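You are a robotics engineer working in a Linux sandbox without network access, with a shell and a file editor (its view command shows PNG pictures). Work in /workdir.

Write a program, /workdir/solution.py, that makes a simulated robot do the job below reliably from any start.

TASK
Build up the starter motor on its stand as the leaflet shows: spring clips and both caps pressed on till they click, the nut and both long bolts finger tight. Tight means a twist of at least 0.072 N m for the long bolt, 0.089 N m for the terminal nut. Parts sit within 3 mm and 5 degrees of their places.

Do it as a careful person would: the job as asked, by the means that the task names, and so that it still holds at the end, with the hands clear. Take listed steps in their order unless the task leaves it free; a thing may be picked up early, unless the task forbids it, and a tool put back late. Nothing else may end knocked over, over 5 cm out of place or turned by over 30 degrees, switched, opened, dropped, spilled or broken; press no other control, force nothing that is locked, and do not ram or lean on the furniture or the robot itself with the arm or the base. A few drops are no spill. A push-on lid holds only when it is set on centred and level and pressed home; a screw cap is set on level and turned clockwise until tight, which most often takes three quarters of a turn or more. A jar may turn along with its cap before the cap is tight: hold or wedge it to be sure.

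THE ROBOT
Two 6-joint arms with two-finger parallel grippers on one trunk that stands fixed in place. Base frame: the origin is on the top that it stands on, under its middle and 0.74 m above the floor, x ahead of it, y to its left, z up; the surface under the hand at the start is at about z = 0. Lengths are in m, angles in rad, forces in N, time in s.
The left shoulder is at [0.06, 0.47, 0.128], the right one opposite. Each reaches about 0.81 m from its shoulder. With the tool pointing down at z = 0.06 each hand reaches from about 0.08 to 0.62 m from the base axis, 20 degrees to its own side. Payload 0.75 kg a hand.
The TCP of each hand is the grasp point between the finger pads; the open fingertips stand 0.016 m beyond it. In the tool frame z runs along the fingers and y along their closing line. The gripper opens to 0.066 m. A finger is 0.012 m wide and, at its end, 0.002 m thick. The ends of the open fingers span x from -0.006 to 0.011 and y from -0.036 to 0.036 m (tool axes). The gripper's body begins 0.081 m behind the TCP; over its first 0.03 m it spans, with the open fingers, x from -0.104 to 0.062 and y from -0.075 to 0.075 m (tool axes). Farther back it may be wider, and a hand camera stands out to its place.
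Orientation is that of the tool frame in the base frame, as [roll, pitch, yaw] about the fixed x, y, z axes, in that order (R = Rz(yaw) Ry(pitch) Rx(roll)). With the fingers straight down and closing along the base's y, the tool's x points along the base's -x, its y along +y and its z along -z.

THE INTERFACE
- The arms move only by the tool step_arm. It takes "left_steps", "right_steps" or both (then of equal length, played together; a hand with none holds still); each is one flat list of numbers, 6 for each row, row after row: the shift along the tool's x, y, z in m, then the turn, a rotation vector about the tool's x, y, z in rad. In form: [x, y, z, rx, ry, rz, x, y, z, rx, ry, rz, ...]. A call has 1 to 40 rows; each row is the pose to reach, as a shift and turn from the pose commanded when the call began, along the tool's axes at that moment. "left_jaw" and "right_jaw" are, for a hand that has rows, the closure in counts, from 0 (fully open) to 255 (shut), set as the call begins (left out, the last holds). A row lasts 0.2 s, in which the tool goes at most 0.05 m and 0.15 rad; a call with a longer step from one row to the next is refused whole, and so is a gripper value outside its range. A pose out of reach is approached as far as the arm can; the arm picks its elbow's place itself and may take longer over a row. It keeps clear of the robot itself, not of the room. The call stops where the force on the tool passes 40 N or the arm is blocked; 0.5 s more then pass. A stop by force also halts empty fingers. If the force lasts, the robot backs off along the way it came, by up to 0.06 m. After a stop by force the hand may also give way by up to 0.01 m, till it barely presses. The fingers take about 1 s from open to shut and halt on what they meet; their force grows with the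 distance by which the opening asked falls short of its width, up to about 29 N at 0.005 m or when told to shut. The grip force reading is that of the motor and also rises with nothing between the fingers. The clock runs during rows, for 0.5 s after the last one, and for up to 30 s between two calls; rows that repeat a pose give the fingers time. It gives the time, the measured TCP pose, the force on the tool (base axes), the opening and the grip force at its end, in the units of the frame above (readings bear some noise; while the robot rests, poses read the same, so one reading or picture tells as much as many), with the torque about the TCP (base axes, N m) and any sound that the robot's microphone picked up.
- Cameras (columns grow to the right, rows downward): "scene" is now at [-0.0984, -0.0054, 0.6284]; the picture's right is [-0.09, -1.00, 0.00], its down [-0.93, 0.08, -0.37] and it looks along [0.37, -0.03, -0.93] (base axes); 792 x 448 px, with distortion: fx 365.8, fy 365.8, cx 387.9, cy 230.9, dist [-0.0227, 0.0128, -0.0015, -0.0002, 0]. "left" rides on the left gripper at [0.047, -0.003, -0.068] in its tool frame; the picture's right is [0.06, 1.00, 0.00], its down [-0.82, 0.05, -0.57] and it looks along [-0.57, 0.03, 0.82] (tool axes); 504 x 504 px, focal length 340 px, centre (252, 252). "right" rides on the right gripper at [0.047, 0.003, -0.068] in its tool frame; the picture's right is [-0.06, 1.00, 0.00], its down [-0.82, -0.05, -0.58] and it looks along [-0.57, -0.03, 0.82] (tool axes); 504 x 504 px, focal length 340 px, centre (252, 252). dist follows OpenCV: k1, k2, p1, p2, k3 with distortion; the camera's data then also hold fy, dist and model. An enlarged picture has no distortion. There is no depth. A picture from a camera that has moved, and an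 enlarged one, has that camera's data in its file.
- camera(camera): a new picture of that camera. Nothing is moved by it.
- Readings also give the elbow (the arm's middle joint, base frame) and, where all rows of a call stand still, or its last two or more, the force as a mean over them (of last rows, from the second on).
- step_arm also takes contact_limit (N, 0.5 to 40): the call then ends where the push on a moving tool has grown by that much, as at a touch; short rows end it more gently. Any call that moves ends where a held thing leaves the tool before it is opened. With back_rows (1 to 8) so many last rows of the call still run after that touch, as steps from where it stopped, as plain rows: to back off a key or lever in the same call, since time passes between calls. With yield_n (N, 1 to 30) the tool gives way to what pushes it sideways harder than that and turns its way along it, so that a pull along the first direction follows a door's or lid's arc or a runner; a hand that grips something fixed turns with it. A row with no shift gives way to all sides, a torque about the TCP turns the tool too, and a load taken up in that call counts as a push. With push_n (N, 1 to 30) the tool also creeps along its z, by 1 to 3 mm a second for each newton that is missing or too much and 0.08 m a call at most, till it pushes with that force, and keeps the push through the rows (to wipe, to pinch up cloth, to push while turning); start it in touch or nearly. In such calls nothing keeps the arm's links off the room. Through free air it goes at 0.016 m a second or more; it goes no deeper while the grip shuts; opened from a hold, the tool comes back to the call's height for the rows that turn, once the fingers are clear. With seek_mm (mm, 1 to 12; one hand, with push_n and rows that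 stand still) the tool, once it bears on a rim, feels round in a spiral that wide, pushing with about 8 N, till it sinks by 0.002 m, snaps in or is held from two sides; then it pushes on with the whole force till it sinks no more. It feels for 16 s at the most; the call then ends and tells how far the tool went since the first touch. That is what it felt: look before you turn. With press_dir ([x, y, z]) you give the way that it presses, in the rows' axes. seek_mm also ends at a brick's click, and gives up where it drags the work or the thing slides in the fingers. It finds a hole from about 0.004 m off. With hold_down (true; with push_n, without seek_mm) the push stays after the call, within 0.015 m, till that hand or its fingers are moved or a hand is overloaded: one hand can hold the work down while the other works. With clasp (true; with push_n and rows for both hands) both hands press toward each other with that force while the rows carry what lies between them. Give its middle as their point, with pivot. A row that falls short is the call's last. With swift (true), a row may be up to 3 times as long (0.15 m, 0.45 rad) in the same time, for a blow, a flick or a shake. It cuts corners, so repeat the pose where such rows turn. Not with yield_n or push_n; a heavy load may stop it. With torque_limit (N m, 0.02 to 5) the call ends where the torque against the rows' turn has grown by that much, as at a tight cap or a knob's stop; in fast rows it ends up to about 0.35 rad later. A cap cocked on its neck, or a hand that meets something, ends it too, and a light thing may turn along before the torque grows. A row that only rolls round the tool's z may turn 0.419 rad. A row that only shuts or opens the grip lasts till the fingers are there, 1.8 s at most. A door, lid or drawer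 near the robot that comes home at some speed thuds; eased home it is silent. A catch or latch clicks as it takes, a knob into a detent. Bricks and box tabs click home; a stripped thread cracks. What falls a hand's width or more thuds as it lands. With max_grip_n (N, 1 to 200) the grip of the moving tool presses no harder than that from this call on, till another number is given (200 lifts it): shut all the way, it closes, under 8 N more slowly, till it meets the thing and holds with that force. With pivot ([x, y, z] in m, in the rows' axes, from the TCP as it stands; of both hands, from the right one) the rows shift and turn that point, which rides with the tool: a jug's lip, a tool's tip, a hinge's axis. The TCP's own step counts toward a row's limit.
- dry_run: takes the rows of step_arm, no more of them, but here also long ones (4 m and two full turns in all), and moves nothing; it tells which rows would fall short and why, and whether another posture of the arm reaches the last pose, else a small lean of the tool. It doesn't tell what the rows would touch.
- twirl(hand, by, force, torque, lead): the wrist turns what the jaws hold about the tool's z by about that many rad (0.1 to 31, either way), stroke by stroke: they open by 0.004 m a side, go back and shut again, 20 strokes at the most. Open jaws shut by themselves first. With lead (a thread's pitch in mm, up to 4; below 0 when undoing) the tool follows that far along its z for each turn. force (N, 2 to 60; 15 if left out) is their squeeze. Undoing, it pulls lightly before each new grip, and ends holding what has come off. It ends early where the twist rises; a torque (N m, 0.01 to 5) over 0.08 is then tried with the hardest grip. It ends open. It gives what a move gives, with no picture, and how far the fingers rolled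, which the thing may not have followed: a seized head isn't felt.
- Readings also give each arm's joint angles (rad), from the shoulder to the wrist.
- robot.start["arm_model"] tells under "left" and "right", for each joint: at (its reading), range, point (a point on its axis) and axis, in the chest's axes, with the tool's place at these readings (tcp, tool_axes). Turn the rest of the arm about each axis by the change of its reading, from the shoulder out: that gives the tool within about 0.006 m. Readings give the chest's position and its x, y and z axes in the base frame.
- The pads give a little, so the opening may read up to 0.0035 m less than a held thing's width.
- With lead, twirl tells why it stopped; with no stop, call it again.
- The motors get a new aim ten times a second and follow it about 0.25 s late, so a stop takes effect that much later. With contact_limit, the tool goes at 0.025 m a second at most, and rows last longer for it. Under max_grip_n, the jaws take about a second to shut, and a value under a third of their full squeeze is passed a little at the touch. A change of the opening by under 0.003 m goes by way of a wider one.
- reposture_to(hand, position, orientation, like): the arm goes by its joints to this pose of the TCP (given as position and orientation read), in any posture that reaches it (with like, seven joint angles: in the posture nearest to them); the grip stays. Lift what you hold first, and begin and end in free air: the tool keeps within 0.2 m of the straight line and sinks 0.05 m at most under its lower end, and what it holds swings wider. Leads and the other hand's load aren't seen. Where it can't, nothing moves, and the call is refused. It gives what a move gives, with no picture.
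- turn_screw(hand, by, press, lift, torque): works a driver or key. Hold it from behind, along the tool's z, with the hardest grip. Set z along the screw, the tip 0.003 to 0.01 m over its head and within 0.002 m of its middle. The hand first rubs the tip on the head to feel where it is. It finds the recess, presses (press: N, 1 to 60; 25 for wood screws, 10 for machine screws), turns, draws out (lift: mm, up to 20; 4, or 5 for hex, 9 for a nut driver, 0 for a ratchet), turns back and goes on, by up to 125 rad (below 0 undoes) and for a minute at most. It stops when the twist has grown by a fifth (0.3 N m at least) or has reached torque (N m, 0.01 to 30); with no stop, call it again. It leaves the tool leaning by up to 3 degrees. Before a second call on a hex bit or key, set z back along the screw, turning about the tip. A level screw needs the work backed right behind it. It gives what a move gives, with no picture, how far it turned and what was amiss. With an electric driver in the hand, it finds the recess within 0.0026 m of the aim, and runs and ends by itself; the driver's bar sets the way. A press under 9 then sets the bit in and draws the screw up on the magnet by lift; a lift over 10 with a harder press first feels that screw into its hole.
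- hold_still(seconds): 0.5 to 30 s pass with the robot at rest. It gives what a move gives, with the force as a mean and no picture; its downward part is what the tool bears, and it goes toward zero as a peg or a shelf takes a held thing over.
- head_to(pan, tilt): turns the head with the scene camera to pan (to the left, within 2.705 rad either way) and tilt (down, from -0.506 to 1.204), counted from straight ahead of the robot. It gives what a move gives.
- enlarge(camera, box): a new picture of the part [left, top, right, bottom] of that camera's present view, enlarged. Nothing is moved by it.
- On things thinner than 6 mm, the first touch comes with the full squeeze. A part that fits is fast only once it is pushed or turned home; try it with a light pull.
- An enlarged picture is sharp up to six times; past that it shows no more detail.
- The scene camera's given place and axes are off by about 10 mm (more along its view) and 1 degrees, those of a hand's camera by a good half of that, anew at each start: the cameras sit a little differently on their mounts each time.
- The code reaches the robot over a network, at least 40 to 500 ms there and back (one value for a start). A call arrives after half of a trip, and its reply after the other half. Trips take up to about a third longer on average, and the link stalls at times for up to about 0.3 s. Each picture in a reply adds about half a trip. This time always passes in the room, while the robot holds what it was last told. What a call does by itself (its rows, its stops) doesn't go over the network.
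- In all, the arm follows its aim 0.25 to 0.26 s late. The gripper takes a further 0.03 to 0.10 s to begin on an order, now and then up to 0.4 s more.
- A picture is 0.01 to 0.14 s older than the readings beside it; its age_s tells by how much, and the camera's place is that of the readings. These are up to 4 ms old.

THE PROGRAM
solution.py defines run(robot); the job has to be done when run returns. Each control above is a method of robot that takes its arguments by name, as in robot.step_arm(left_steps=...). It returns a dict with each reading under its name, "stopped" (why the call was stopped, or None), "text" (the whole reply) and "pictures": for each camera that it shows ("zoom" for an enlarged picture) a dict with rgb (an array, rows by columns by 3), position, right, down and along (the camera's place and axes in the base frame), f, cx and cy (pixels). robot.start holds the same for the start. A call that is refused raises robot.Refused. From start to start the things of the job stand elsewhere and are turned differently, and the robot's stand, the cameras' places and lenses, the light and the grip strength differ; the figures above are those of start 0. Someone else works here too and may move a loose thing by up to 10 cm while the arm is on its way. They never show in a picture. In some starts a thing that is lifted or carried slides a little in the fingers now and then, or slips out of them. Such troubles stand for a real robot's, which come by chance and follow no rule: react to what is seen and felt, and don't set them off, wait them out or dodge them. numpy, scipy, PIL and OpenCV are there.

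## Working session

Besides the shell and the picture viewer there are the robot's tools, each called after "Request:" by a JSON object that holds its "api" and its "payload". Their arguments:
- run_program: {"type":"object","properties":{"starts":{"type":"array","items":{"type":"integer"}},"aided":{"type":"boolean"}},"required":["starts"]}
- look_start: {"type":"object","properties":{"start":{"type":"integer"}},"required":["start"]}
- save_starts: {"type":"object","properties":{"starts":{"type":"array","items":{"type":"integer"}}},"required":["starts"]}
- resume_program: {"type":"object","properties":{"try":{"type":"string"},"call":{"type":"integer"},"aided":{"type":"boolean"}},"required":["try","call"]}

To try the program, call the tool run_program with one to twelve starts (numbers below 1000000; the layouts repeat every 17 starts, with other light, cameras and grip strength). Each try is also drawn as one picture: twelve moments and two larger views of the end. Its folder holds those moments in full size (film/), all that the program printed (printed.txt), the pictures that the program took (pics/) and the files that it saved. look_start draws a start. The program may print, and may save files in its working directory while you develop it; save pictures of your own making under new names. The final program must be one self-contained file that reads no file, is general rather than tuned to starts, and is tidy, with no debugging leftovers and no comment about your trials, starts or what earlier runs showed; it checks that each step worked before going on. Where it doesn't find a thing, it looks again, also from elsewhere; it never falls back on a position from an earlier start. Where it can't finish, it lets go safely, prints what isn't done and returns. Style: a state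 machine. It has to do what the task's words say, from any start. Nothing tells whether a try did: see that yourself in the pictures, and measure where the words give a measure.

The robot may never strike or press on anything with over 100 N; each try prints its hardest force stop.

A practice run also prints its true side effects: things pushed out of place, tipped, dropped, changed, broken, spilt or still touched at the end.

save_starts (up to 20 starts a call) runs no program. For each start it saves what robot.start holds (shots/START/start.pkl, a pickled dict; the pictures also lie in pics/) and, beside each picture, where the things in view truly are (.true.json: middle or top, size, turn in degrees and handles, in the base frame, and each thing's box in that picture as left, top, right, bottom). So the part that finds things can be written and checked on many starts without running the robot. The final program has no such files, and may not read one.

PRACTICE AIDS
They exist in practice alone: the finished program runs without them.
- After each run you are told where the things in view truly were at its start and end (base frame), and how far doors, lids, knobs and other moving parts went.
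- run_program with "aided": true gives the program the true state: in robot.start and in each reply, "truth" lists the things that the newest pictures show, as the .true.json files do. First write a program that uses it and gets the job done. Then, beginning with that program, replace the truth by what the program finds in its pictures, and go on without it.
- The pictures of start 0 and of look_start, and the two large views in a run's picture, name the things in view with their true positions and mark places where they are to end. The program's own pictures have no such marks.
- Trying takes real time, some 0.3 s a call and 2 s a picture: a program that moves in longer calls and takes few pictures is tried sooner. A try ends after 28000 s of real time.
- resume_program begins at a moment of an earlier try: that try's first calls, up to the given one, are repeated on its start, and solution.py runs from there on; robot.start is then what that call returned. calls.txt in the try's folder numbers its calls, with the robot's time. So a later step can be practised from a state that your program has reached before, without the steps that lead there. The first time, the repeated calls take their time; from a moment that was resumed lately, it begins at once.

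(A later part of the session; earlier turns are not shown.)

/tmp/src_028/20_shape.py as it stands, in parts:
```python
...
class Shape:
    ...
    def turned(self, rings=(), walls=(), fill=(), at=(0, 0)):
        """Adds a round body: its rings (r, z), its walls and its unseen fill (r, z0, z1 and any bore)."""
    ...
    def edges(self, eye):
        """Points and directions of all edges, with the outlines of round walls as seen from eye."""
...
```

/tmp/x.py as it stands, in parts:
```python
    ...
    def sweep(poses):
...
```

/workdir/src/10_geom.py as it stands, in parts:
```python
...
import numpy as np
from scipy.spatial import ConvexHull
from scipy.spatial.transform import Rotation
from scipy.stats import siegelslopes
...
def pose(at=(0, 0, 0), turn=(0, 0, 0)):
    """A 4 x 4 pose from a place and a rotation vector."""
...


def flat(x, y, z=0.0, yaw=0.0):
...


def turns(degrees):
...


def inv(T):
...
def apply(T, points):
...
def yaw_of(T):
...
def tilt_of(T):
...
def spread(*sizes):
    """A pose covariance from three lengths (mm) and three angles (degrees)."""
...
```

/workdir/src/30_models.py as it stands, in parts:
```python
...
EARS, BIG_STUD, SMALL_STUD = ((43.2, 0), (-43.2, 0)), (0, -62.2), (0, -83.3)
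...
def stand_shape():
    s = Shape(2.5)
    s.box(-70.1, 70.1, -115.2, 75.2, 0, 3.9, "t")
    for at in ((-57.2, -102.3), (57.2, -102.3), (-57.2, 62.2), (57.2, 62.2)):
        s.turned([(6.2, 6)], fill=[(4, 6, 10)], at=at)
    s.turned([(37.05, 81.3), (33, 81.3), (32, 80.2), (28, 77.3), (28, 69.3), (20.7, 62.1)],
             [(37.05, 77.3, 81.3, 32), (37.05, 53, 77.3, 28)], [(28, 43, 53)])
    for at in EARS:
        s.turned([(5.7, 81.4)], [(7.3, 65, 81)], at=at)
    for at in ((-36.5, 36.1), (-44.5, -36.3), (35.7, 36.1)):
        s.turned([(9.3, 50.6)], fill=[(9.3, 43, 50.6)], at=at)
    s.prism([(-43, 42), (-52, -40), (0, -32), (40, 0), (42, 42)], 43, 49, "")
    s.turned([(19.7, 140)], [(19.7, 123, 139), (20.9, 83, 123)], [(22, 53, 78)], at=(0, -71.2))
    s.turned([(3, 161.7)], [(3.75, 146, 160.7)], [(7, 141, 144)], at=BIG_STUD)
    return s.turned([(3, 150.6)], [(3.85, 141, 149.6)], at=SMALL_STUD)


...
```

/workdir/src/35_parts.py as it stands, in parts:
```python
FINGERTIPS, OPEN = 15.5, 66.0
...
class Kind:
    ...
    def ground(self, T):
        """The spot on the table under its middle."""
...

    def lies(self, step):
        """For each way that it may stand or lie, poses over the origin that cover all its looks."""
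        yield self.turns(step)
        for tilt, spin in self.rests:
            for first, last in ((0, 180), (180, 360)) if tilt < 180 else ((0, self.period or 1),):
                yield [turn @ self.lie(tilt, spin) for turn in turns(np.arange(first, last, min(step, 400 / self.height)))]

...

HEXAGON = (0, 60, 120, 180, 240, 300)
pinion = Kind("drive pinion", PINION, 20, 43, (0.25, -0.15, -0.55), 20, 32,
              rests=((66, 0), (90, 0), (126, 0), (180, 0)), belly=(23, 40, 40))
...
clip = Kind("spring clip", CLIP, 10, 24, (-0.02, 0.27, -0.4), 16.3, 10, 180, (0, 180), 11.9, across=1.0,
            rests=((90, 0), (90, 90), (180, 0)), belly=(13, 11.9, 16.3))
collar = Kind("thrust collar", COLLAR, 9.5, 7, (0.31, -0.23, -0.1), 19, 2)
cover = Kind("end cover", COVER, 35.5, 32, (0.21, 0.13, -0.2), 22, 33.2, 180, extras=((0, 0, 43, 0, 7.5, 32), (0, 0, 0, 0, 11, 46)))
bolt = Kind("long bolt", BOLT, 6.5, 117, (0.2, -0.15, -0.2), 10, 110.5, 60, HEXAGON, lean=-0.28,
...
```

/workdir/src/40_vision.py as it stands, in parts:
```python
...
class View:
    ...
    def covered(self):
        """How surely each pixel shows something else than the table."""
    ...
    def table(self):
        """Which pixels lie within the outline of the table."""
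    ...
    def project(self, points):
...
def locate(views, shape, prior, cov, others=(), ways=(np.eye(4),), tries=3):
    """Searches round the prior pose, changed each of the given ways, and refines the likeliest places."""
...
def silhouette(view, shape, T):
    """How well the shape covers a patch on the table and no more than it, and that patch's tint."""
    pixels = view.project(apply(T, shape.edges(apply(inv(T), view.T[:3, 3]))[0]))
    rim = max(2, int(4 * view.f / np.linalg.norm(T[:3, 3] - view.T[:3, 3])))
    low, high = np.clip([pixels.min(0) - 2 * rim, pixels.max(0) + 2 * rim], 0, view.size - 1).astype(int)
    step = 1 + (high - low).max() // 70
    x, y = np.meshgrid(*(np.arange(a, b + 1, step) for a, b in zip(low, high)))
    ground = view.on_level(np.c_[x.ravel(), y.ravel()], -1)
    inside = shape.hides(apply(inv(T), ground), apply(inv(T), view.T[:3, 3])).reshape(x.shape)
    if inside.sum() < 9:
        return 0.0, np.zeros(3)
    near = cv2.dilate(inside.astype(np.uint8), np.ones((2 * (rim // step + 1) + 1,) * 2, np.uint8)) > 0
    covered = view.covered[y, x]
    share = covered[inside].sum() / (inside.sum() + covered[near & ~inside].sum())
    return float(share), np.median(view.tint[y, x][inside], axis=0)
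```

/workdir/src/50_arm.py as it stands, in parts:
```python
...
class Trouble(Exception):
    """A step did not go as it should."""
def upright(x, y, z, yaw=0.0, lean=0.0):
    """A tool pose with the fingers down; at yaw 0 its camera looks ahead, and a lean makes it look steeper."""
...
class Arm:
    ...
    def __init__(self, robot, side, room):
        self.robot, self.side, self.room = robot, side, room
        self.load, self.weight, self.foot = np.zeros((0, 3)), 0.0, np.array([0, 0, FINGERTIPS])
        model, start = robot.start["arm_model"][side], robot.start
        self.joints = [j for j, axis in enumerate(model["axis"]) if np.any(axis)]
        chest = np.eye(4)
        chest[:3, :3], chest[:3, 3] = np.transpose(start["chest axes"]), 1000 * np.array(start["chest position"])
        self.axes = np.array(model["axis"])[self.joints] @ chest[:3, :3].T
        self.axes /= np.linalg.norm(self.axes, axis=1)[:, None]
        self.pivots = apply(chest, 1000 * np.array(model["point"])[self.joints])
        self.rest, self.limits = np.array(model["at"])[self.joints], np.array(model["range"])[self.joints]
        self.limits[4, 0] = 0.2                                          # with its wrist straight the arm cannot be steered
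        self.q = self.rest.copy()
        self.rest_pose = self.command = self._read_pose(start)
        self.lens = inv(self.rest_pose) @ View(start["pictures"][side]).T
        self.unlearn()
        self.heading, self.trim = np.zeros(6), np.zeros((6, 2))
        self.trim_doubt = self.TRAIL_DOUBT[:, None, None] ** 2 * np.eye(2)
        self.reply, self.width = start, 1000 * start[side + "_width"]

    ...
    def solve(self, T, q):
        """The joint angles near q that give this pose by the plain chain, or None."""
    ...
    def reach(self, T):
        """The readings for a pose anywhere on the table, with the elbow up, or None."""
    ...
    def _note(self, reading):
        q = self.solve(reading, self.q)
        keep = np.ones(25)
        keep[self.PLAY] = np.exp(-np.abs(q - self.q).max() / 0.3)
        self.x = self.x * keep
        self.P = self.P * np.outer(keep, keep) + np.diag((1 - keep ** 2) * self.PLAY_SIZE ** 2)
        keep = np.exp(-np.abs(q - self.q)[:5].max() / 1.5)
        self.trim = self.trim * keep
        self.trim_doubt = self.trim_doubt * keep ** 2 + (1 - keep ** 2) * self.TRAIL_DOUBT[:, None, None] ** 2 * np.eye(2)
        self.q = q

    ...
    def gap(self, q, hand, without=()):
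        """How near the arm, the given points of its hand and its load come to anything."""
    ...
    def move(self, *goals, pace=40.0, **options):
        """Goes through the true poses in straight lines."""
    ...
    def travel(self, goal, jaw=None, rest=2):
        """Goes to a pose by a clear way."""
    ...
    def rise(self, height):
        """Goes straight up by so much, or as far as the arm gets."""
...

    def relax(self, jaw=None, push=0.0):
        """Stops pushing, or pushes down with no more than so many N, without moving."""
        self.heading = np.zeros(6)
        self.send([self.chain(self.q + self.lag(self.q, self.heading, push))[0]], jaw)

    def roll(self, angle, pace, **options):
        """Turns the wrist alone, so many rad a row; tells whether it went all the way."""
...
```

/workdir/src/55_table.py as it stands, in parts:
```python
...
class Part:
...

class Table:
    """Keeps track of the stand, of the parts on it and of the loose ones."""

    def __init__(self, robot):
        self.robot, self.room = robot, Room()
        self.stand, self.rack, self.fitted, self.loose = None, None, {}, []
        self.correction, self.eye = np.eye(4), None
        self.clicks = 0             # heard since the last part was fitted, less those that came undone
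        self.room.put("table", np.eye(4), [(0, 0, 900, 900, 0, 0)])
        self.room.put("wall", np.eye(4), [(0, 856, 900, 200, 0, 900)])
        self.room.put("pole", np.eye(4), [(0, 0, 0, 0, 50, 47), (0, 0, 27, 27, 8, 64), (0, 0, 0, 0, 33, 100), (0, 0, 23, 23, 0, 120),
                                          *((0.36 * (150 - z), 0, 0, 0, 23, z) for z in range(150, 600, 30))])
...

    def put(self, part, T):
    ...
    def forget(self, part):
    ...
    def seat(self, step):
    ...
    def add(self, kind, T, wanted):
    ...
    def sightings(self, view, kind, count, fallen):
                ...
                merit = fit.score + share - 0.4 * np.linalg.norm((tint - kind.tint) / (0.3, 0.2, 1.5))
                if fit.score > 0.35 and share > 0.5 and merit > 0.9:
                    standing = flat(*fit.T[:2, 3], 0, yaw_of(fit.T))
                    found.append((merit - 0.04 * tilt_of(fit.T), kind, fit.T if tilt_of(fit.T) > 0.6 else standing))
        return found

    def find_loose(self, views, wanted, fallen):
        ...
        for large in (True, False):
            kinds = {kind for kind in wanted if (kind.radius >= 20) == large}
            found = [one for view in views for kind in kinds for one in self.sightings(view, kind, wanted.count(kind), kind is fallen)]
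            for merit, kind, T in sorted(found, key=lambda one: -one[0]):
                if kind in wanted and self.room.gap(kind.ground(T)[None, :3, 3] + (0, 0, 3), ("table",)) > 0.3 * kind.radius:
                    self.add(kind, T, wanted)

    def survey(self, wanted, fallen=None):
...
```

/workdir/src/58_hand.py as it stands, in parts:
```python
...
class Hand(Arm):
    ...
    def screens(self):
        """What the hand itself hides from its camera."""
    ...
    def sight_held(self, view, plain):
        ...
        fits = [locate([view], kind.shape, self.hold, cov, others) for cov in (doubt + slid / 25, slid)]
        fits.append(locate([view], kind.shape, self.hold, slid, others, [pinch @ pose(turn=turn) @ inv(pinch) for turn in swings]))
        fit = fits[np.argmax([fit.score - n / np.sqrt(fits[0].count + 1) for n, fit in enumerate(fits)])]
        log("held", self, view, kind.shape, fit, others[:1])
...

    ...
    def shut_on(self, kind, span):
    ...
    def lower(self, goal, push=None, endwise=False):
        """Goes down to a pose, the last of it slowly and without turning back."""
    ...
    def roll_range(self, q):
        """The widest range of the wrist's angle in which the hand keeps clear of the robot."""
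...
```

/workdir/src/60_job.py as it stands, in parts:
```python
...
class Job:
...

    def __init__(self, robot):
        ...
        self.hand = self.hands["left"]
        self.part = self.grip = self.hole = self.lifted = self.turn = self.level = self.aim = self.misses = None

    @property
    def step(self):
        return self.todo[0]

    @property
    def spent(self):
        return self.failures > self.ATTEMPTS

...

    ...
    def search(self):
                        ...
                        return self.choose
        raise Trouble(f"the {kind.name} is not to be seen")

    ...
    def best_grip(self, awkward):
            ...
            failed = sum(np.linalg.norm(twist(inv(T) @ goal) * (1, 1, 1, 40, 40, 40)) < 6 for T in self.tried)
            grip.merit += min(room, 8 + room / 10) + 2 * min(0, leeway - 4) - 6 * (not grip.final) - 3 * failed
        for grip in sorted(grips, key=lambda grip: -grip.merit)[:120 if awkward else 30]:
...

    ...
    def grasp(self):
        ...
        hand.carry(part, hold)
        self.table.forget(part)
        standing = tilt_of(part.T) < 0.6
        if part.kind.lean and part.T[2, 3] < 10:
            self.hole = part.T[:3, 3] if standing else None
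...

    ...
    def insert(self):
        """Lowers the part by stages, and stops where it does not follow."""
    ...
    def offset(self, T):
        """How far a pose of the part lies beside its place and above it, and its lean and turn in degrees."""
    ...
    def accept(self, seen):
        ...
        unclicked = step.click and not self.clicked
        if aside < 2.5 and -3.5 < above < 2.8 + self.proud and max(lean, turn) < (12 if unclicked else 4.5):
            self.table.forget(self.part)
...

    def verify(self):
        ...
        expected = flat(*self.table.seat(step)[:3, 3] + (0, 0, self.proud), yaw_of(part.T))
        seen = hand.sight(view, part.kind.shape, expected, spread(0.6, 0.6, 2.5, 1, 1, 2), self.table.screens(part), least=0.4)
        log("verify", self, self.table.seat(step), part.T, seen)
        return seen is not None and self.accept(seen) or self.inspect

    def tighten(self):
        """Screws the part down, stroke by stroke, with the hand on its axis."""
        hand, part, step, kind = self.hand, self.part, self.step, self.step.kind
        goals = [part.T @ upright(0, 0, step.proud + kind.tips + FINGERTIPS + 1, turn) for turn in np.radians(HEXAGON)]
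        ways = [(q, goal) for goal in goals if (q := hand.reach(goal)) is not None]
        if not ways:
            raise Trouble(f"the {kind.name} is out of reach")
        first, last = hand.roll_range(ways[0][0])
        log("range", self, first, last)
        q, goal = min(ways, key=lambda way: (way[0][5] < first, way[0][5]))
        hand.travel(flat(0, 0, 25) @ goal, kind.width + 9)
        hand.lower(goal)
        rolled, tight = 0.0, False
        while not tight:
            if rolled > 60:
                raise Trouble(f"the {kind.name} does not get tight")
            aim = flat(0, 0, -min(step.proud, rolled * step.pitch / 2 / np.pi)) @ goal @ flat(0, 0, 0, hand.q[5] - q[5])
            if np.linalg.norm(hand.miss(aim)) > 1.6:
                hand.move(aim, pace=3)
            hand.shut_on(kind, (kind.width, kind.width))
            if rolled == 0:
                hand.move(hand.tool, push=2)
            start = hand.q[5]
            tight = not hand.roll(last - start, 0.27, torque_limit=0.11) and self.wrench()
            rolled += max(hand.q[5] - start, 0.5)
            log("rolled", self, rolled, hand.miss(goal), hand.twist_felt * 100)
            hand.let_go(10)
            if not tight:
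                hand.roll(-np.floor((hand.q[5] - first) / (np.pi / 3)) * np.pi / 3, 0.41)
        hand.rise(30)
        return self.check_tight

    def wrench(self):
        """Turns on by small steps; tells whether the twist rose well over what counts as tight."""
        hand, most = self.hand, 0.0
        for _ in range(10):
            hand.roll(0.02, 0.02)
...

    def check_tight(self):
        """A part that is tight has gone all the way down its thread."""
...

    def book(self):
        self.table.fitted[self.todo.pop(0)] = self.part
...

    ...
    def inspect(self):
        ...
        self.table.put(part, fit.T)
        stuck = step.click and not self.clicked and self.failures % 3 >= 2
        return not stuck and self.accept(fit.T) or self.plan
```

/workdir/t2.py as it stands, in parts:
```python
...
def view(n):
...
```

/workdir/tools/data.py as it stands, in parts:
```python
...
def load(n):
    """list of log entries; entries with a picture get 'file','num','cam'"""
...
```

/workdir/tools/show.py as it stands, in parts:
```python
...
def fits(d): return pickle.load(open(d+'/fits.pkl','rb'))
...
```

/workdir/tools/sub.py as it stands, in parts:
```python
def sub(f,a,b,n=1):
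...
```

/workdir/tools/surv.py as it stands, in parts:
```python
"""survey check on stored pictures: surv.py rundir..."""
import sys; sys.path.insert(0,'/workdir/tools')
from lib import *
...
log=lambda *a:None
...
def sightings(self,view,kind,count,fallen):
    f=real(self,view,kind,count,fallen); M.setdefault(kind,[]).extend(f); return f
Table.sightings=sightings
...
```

```bash
cd /workdir && python - <<'EOF'
import sys,re; sys.path.insert(0,'/workdir/tools')
from sub import sub
# --- arm
sub('50','''        self.limits[4, 0] = 0.2                                          # with its wrist straight the arm cannot be steered
''','''        self.limits[[2, 4], 0] = 0.25, 0.2                               # with elbow or wrist straight the arm cannot be steered
''')
sub('50','''        q = self.solve(reading, self.q)
        keep = np.ones(25)
''','''        q, keep = self.solve(reading, self.q), np.ones(25)
        if q is None:
            q = np.array(self.reply[self.side + "_joint angles"])[self.joints]
''')
# --- survey
sub('40','''    pixels = view.project(apply(T, shape.edges(apply(inv(T), view.T[:3, 3]))[0]))
''','''    pixels = view.project(apply(T, shape.edges(apply(inv(T), view.T[:3, 3]))[0]))
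    framed = ((pixels > 0) & (pixels < view.size)).all(1).mean()
''')
sub('40','''    share = covered[inside].sum() /''','''    share = framed ** 2 * covered[inside].sum() /''')
sub('10','''from scipy.spatial import ConvexHull
''','''from scipy.optimize import linear_sum_assignment
from scipy.spatial import ConvexHull
''')
sub('55','''                if fit.score > 0.35 and share > 0.5 and merit > 0.9:
                    standing = flat(*fit.T[:2, 3], 0, yaw_of(fit.T))
                    found.append((merit - 0.04 * tilt_of(fit.T), kind, fit.T if tilt_of(fit.T) > 0.6 else standing))
''','''                merit -= 0.2 * sum(part.kind is kind and apart(part, Part(kind, fit.T)) < 0 for part in self.refuted)
                if fit.score > 0.35 and share > 0.5 and merit > 0.9:
                    standing = flat(*fit.T[:2, 3], 0, yaw_of(fit.T))
                    found.append(((merit - 0.9) * (1 - 0.1 * tilt_of(fit.T)), Part(kind, fit.T if tilt_of(fit.T) > 0.6 else standing)))
''')
sub('55','''            kinds = {kind for kind in wanted if (kind.radius >= 20) == large}
            found = [one for view in views for kind in kinds for one in self.sightings(view, kind, wanted.count(kind), kind is fallen)]
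            for merit, kind, T in sorted(found, key=lambda one: -one[0]):
                if kind in wanted and self.room.gap(kind.ground(T)[None, :3, 3] + (0, 0, 3), ("table",)) > 0.3 * kind.radius:
                    self.add(kind, T, wanted)
''','''            kinds = [kind for kind in wanted if (kind.radius >= 20) == large]
            found = [one for view in views for kind in set(kinds) for one in self.sightings(view, kind, kinds.count(kind), kind is fallen)]
            found.sort(key=lambda one: -one[0])
            merits, parts = np.zeros((len(kinds), len(found))), {}
            for merit, part in found:
                if self.room.gap(part.kind.ground(part.T)[None, :3, 3] + (0, 0, 3), ("table",)) > 0.3 * part.kind.radius:
                    place = next(n for n, (_, other) in enumerate(found) if apart(other, part) < 0)
                    if parts.setdefault((part.kind, place), part) is part:
                        merits[[kind is part.kind for kind in kinds], place] = merit
            for n, place in zip(*linear_sum_assignment(merits, maximize=True)):
                if merits[n, place]:
                    self.add(kinds[n], parts[kinds[n], place].T, wanted)
''')
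sub('55','''class Table:''','''def apart(part, other):
    """Below 0 where two sightings lie too near each other to be two things."""
    distance = np.linalg.norm((part.kind.ground(part.T) - other.kind.ground(other.T))[:2, 3])
    return distance - part.kind.radius - 0.3 * other.kind.radius


class Table:''')
sub('55','''        self.correction, self.eye''','''        self.refuted = []           # sightings that a closer look did not bear out
        self.correction, self.eye''')
sub('58','''            self.table.forget(part)
            raise Trouble(f"the {kind.name} is not where it was")''','''            self.table.forget(part)
            self.table.refuted.append(Part(kind, part.T))
            raise Trouble(f"the {kind.name} is not where it was")''')
sub('60','''        raise Trouble(f"the {kind.name} is not to be seen")''','''        self.table.refuted.clear()
        raise Trouble(f"the {kind.name} is not to be seen")''')
# --- cover
sub('30','''    for at in EARS:
        s.turned([(7.4, 0.7), (7.4, 31.7)], [(7.4, 0.7, 31.7)], at=at)
    return s
''','''    s.spacing = 0.6                                 # its ears alone tell how it is turned
    for at in EARS:
        s.turned([(7.4, 0.7), (7.3, 31.7), (4.25, 31.7)], [(7.4, 0.7, 31.7)], at=at)
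    return s
''')
sub('35','''22, 33.2, 180, extras=((0, 0, 43, 0, 7.5, 32), (0, 0, 0, 0, 11, 46)))''','''22, 33.2, 180, FACETS,
             extras=((0, 0, 43, 0, 7.5, 32), (0, 0, 0, 0, 11, 46)))''')
sub('35','''HEXAGON = (0, 60, 120, 180, 240, 300)
''','''HEXAGON, FACETS = tuple(range(0, 360, 60)), tuple(np.arange(0, 360, 22.5))
''')
sub('35','''    def lies(self, step):''','''    @property
    def spins(self):
        """The turns to try where its round body would fit at any."""
        return turns(range(-20, 21, 5) if self is cover else (0,))

    def lies(self, step):''')
sub('58','''        fits.append(locate([view], kind.shape, self.hold, slid, others, [pinch @ pose(turn=turn) @ inv(pinch) for turn in swings]))
''','''        fits.append(locate([view], kind.shape, self.hold, slid, others, [pinch @ pose(turn=turn) @ inv(pinch) for turn in swings] + kind.spins))
''')
sub('60','''spread(0.6, 0.6, 2.5, 1, 1, 2), self.table.screens(part), least=0.4)''','''spread(0.6, 0.6, 2.5, 1, 1, 2), self.table.screens(part), part.kind.spins, 0.4)''')
sub('60','''        if aside < 2.5 and -3.5 < above < 2.8 + self.proud and max(lean, turn) < (12 if unclicked else 4.5):''','''        if aside < 2.5 and -3.5 < above < 2.8 + self.proud and max(lean, turn * max(1, step.kind.radius / 22)) < (12 if unclicked else 4.5):''')
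# --- room
sub('60','''            grip.merit += min(room, 8 + room / 10) + 2''','''            grip.merit += min(3 * room - 4, room, 8 + room / 10) + 2''')
# --- tighten
s=open('src/60_job.py').read()
a=s.index('    def tighten(self):'); b=s.index('    def wrench(self):'); c=s.index('    def check_tight(self):'); d=s.index('    def book(self):')
s=s[:a]+'''    def tighten(self):
        """Brings the open hand down on the axis of a nut or bolt, with the wrist wound back."""
        hand, part, kind = self.hand, self.part, self.step.kind
        goals = [part.T @ upright(0, 0, kind.tips + FINGERTIPS, turn) for turn in np.radians(HEXAGON)]
        ways = [(q, goal) for goal in goals if (q := hand.reach(goal)) is not None]
        if not ways:
            raise Trouble(f"the {kind.name} is out of reach")
        self.sweep = hand.roll_range(ways[0][0])
        log("range", self, *self.sweep)
        q, goal = min(ways, key=lambda way: (way[0][5] < self.sweep[0], way[0][5]))
        self.axis = goal @ flat(0, 0, 0, -q[5])
        hand.travel(flat(0, 0, self.level + 25) @ goal, kind.width + 9)
        hand.lower(flat(0, 0, self.level) @ goal)
        return self.stroke

    def stroke(self):
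        """Turns the part as far as the wrist goes. It is done when it is tight and all the way down its thread."""
        hand, step, kind = self.hand, self.step, self.step.kind
        hand.hover(flat(0, 0, max(self.level, 0)) @ self.axis @ flat(0, 0, 0, hand.q[5]))
        hand.shut_on(kind, (kind.width, kind.width))
        hand.move(hand.tool, push=2)
        start = hand.q[5]
        tight = not hand.roll(self.sweep[1] - start, 0.27, torque_limit=0.11) and hand.holds and self.wrench()
        self.level -= max(hand.q[5] - start, 1.5) * step.pitch / 2 / np.pi
        log("rolled", self, self.level, hand.miss(flat(0, 0, max(self.level, 0)) @ self.axis), hand.twist_felt * 100)
        self.table.put(self.part, flat(*self.part.T[:3, 3], yaw_of(hand.tool @ upright(0, 0, 0))))
        hand.relax(kind.width + 9)
        if self.level < -3 or tight and self.level > 1.2:
            raise Trouble(f"the {kind.name} does not screw down as it should")
        if tight:
            hand.rise(30)
            return self.book
        hand.roll(-np.floor((hand.q[5] - self.sweep[0]) / (np.pi / 3)) * np.pi / 3, 0.41)
        return self.stroke

'''+s[b:c]+s[d:]
open('src/60_job.py','w').write(s)
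sub('60','''        log("verify", self, self.table.seat(step), part.T, seen)
        return seen''','''        log("verify", self, self.table.seat(step), part.T, seen)
        self.level = step.proud
        return seen''')
sub('60','''        stuck = step.click''','''        self.level = np.clip(self.offset(fit.T)[1] + 0.5, 0, step.proud)
        stuck = step.click''')
sub('60','''self.level = self.aim = self.misses = None''','''self.level = self.aim = self.misses = None
        self.axis = self.sweep = None''')
sub('50','''    def relax(self, jaw=None''','''    def hover(self, goal):
        """Corrects the hand's place till it is near enough to the goal, and rather under than over it."""
        for _ in range(5):
            miss = self.miss(goal)
            log("hover", self, miss)
            if np.hypot(*miss[:2]) < 1.8 and -1.3 < miss[2] < 1.8:
                break
            self.move(goal, pace=3)

    def relax(self, jaw=None''')
EOF
sed -i 's/M.setdefault(kind,\[\]).extend(f)/M.setdefault(kind,[]).extend((m+0.9,p.kind,p.T) for m,p in f)/' tools/surv.py; python tools/surv.py 030 029 2>&1 | cut -c1-230; grep -n "facing(middle\|(0, 0.1, 300)" src/58_hand.py; python - <<'EOF'
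import sys; sys.path.insert(0,'/workdir/tools')
from lib import *
for d in sorted(glob.glob('/workdir/runs/0[23][089]_*')):
    L=pickle.load(open(d+'/log.pkl','rb'))
    print(d[-8:],[min((e['reply'][s+'_joint angles'][3],e['n']) for e in L if s+'_joint angles' in e['reply']) for s in('left','right')],end='; ')
EOF
```

```text
/030_start67 miss [] err (np.float64(18.1), 'strapped brush holder') weak [(1.08, 'spring clip'), (1.18, 'spring clip')] false [(1.04, 'thrust collar', ['terminal nut']), (1.0, 'thrust collar', ['terminal nut'])]
/030_start70 miss [] err (np.float64(19.2), 'strapped brush holder') weak [(1.25, 'field housing'), (1.26, 'terminal nut')] false [(1.13, 'thrust collar', ['terminal nut']), (1.1, 'thrust collar', ['terminal nut'])]
/030_start71 miss [] err (np.float64(18.6), 'strapped brush holder') weak [(1.16, 'spring clip'), (1.24, 'terminal nut')] false [(1.09, 'thrust collar', ['terminal nut']), (1.01, 'thrust collar', ['terminal nut'])]
/030_start73 miss [] err (np.float64(18.6), 'strapped brush holder') weak [(1.02, 'terminal nut'), (1.22, 'spring clip')] false [(0.95, 'terminal nut', ['thrust collar']), (0.92, 'terminal nut', ['thrust collar'])]
/030_start75 miss [] err (np.float64(18.5), 'strapped brush holder') weak [(1.04, 'spring clip'), (1.19, 'terminal nut')] false [(1.11, 'thrust collar', ['terminal nut']), (0.92, 'terminal nut', ['thrust collar'])]
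/030_start77 miss [] err (np.float64(18.6), 'strapped brush holder') weak [(1.19, 'terminal nut'), (1.32, 'spring clip')] false [(1.11, 'thrust collar', ['terminal nut']), (1.09, 'thrust collar', ['terminal nut'])]
/030_start78 miss [] err (np.float64(18.3), 'strapped brush holder') weak [(1.11, 'terminal nut'), (1.15, 'spring clip')] false [(0.92, 'thrust collar', ['terminal nut']), (0.91, 'thrust collar', ['terminal nut'])]
/030_start79 miss [] err (np.float64(18.5), 'strapped brush holder') weak [(1.33, 'terminal nut'), (1.34, 'spring clip')] false [(1.08, 'thrust collar', ['terminal nut']), (1.04, 'thrust collar', ['terminal nut'])]
/029_start52 miss [] err (np.float64(19.6), 'strapped brush holder') weak [(0.99, 'thrust collar'), (1.05, 'brush')] false [(1.1, 'thrust collar', ['terminal nut']), (1.01, 'thrust collar', ['terminal nut'])]
/029_start63 miss [] err (np.float64(18.4), 'strapped brush holder') weak [(1.16, 'spring clip'), (1.22, 'terminal nut')] false [(1.06, 'thrust collar', ['terminal nut'])]
/029_start64 miss [] err (np.float64(18.8), 'strapped brush holder') weak [(0.99, 'thrust collar'), (1.15, 'terminal nut')] false []
/029_start67 miss [] err (np.float64(18.1), 'strapped brush holder') weak [(1.11, 'spring clip'), (1.16, 'terminal nut')] false [(1.01, 'thrust collar', ['terminal nut']), (0.91, 'thrust collar', ['terminal nut'])]
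126:        for yaw, lean, distance in ((0, 0.1, 300), (1.5, 0.1, 260), (1.3, -0.35, 260), (-1.0, 0.3, 250), (2.4, 0.1, 240),
128:            goal = self.facing(middle, distance, -self.sign * yaw, lean)
_start17 [(0.326, 9), (0.438, 523)]; _start21 [(0.482, 10), (0.658, 604)]; _start23 [(0.45, 9), (1.496, 0)]; _start25 [(0.771, 0), (1.47, 1)]; _start35 [(0.237, 0), (0.606, 907)]; _start46 [(0.761, 904), (0.654, 1089)]; _start47 [(0.323, 1), (0.672, 9)]; _start50 [(0.946, 139), (0.621, 720)]; _start52 [(0.714, 522), (0.635, 637)]; _start63 [(0.274, 9), (0.648, 608)]; _start64 [(0.49, 0), (0.702, 631)]; _start67 [(0.949, 13), (1.543, 0)]; _start67 [(0.922, 519), (0.271, 758)]; _start70 [(0.897, 173), (1.295, 0)]; _start71 [(0.524, 1), (0.372, 729)]; _start73 [(0.239, 9), (1.398, 3)]; _start75 [(0.852, 0), (0.391, 869)]; _start77 [(0.695, 2), (0.71, 638)]; _start78 [(0.386, 9), (0.368, 667)]; _start79 [(0.461, 1), (0.654, 745)]; 
```

```bash
cd /workdir && wc -l src/*
```

```text
    82 src/10_geom.py
   127 src/20_shape.py
   112 src/30_models.py
   192 src/35_parts.py
   257 src/40_vision.py
    65 src/45_room.py
   403 src/50_arm.py
   204 src/55_table.py
   210 src/58_hand.py
   483 src/60_job.py
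  2135 total
```

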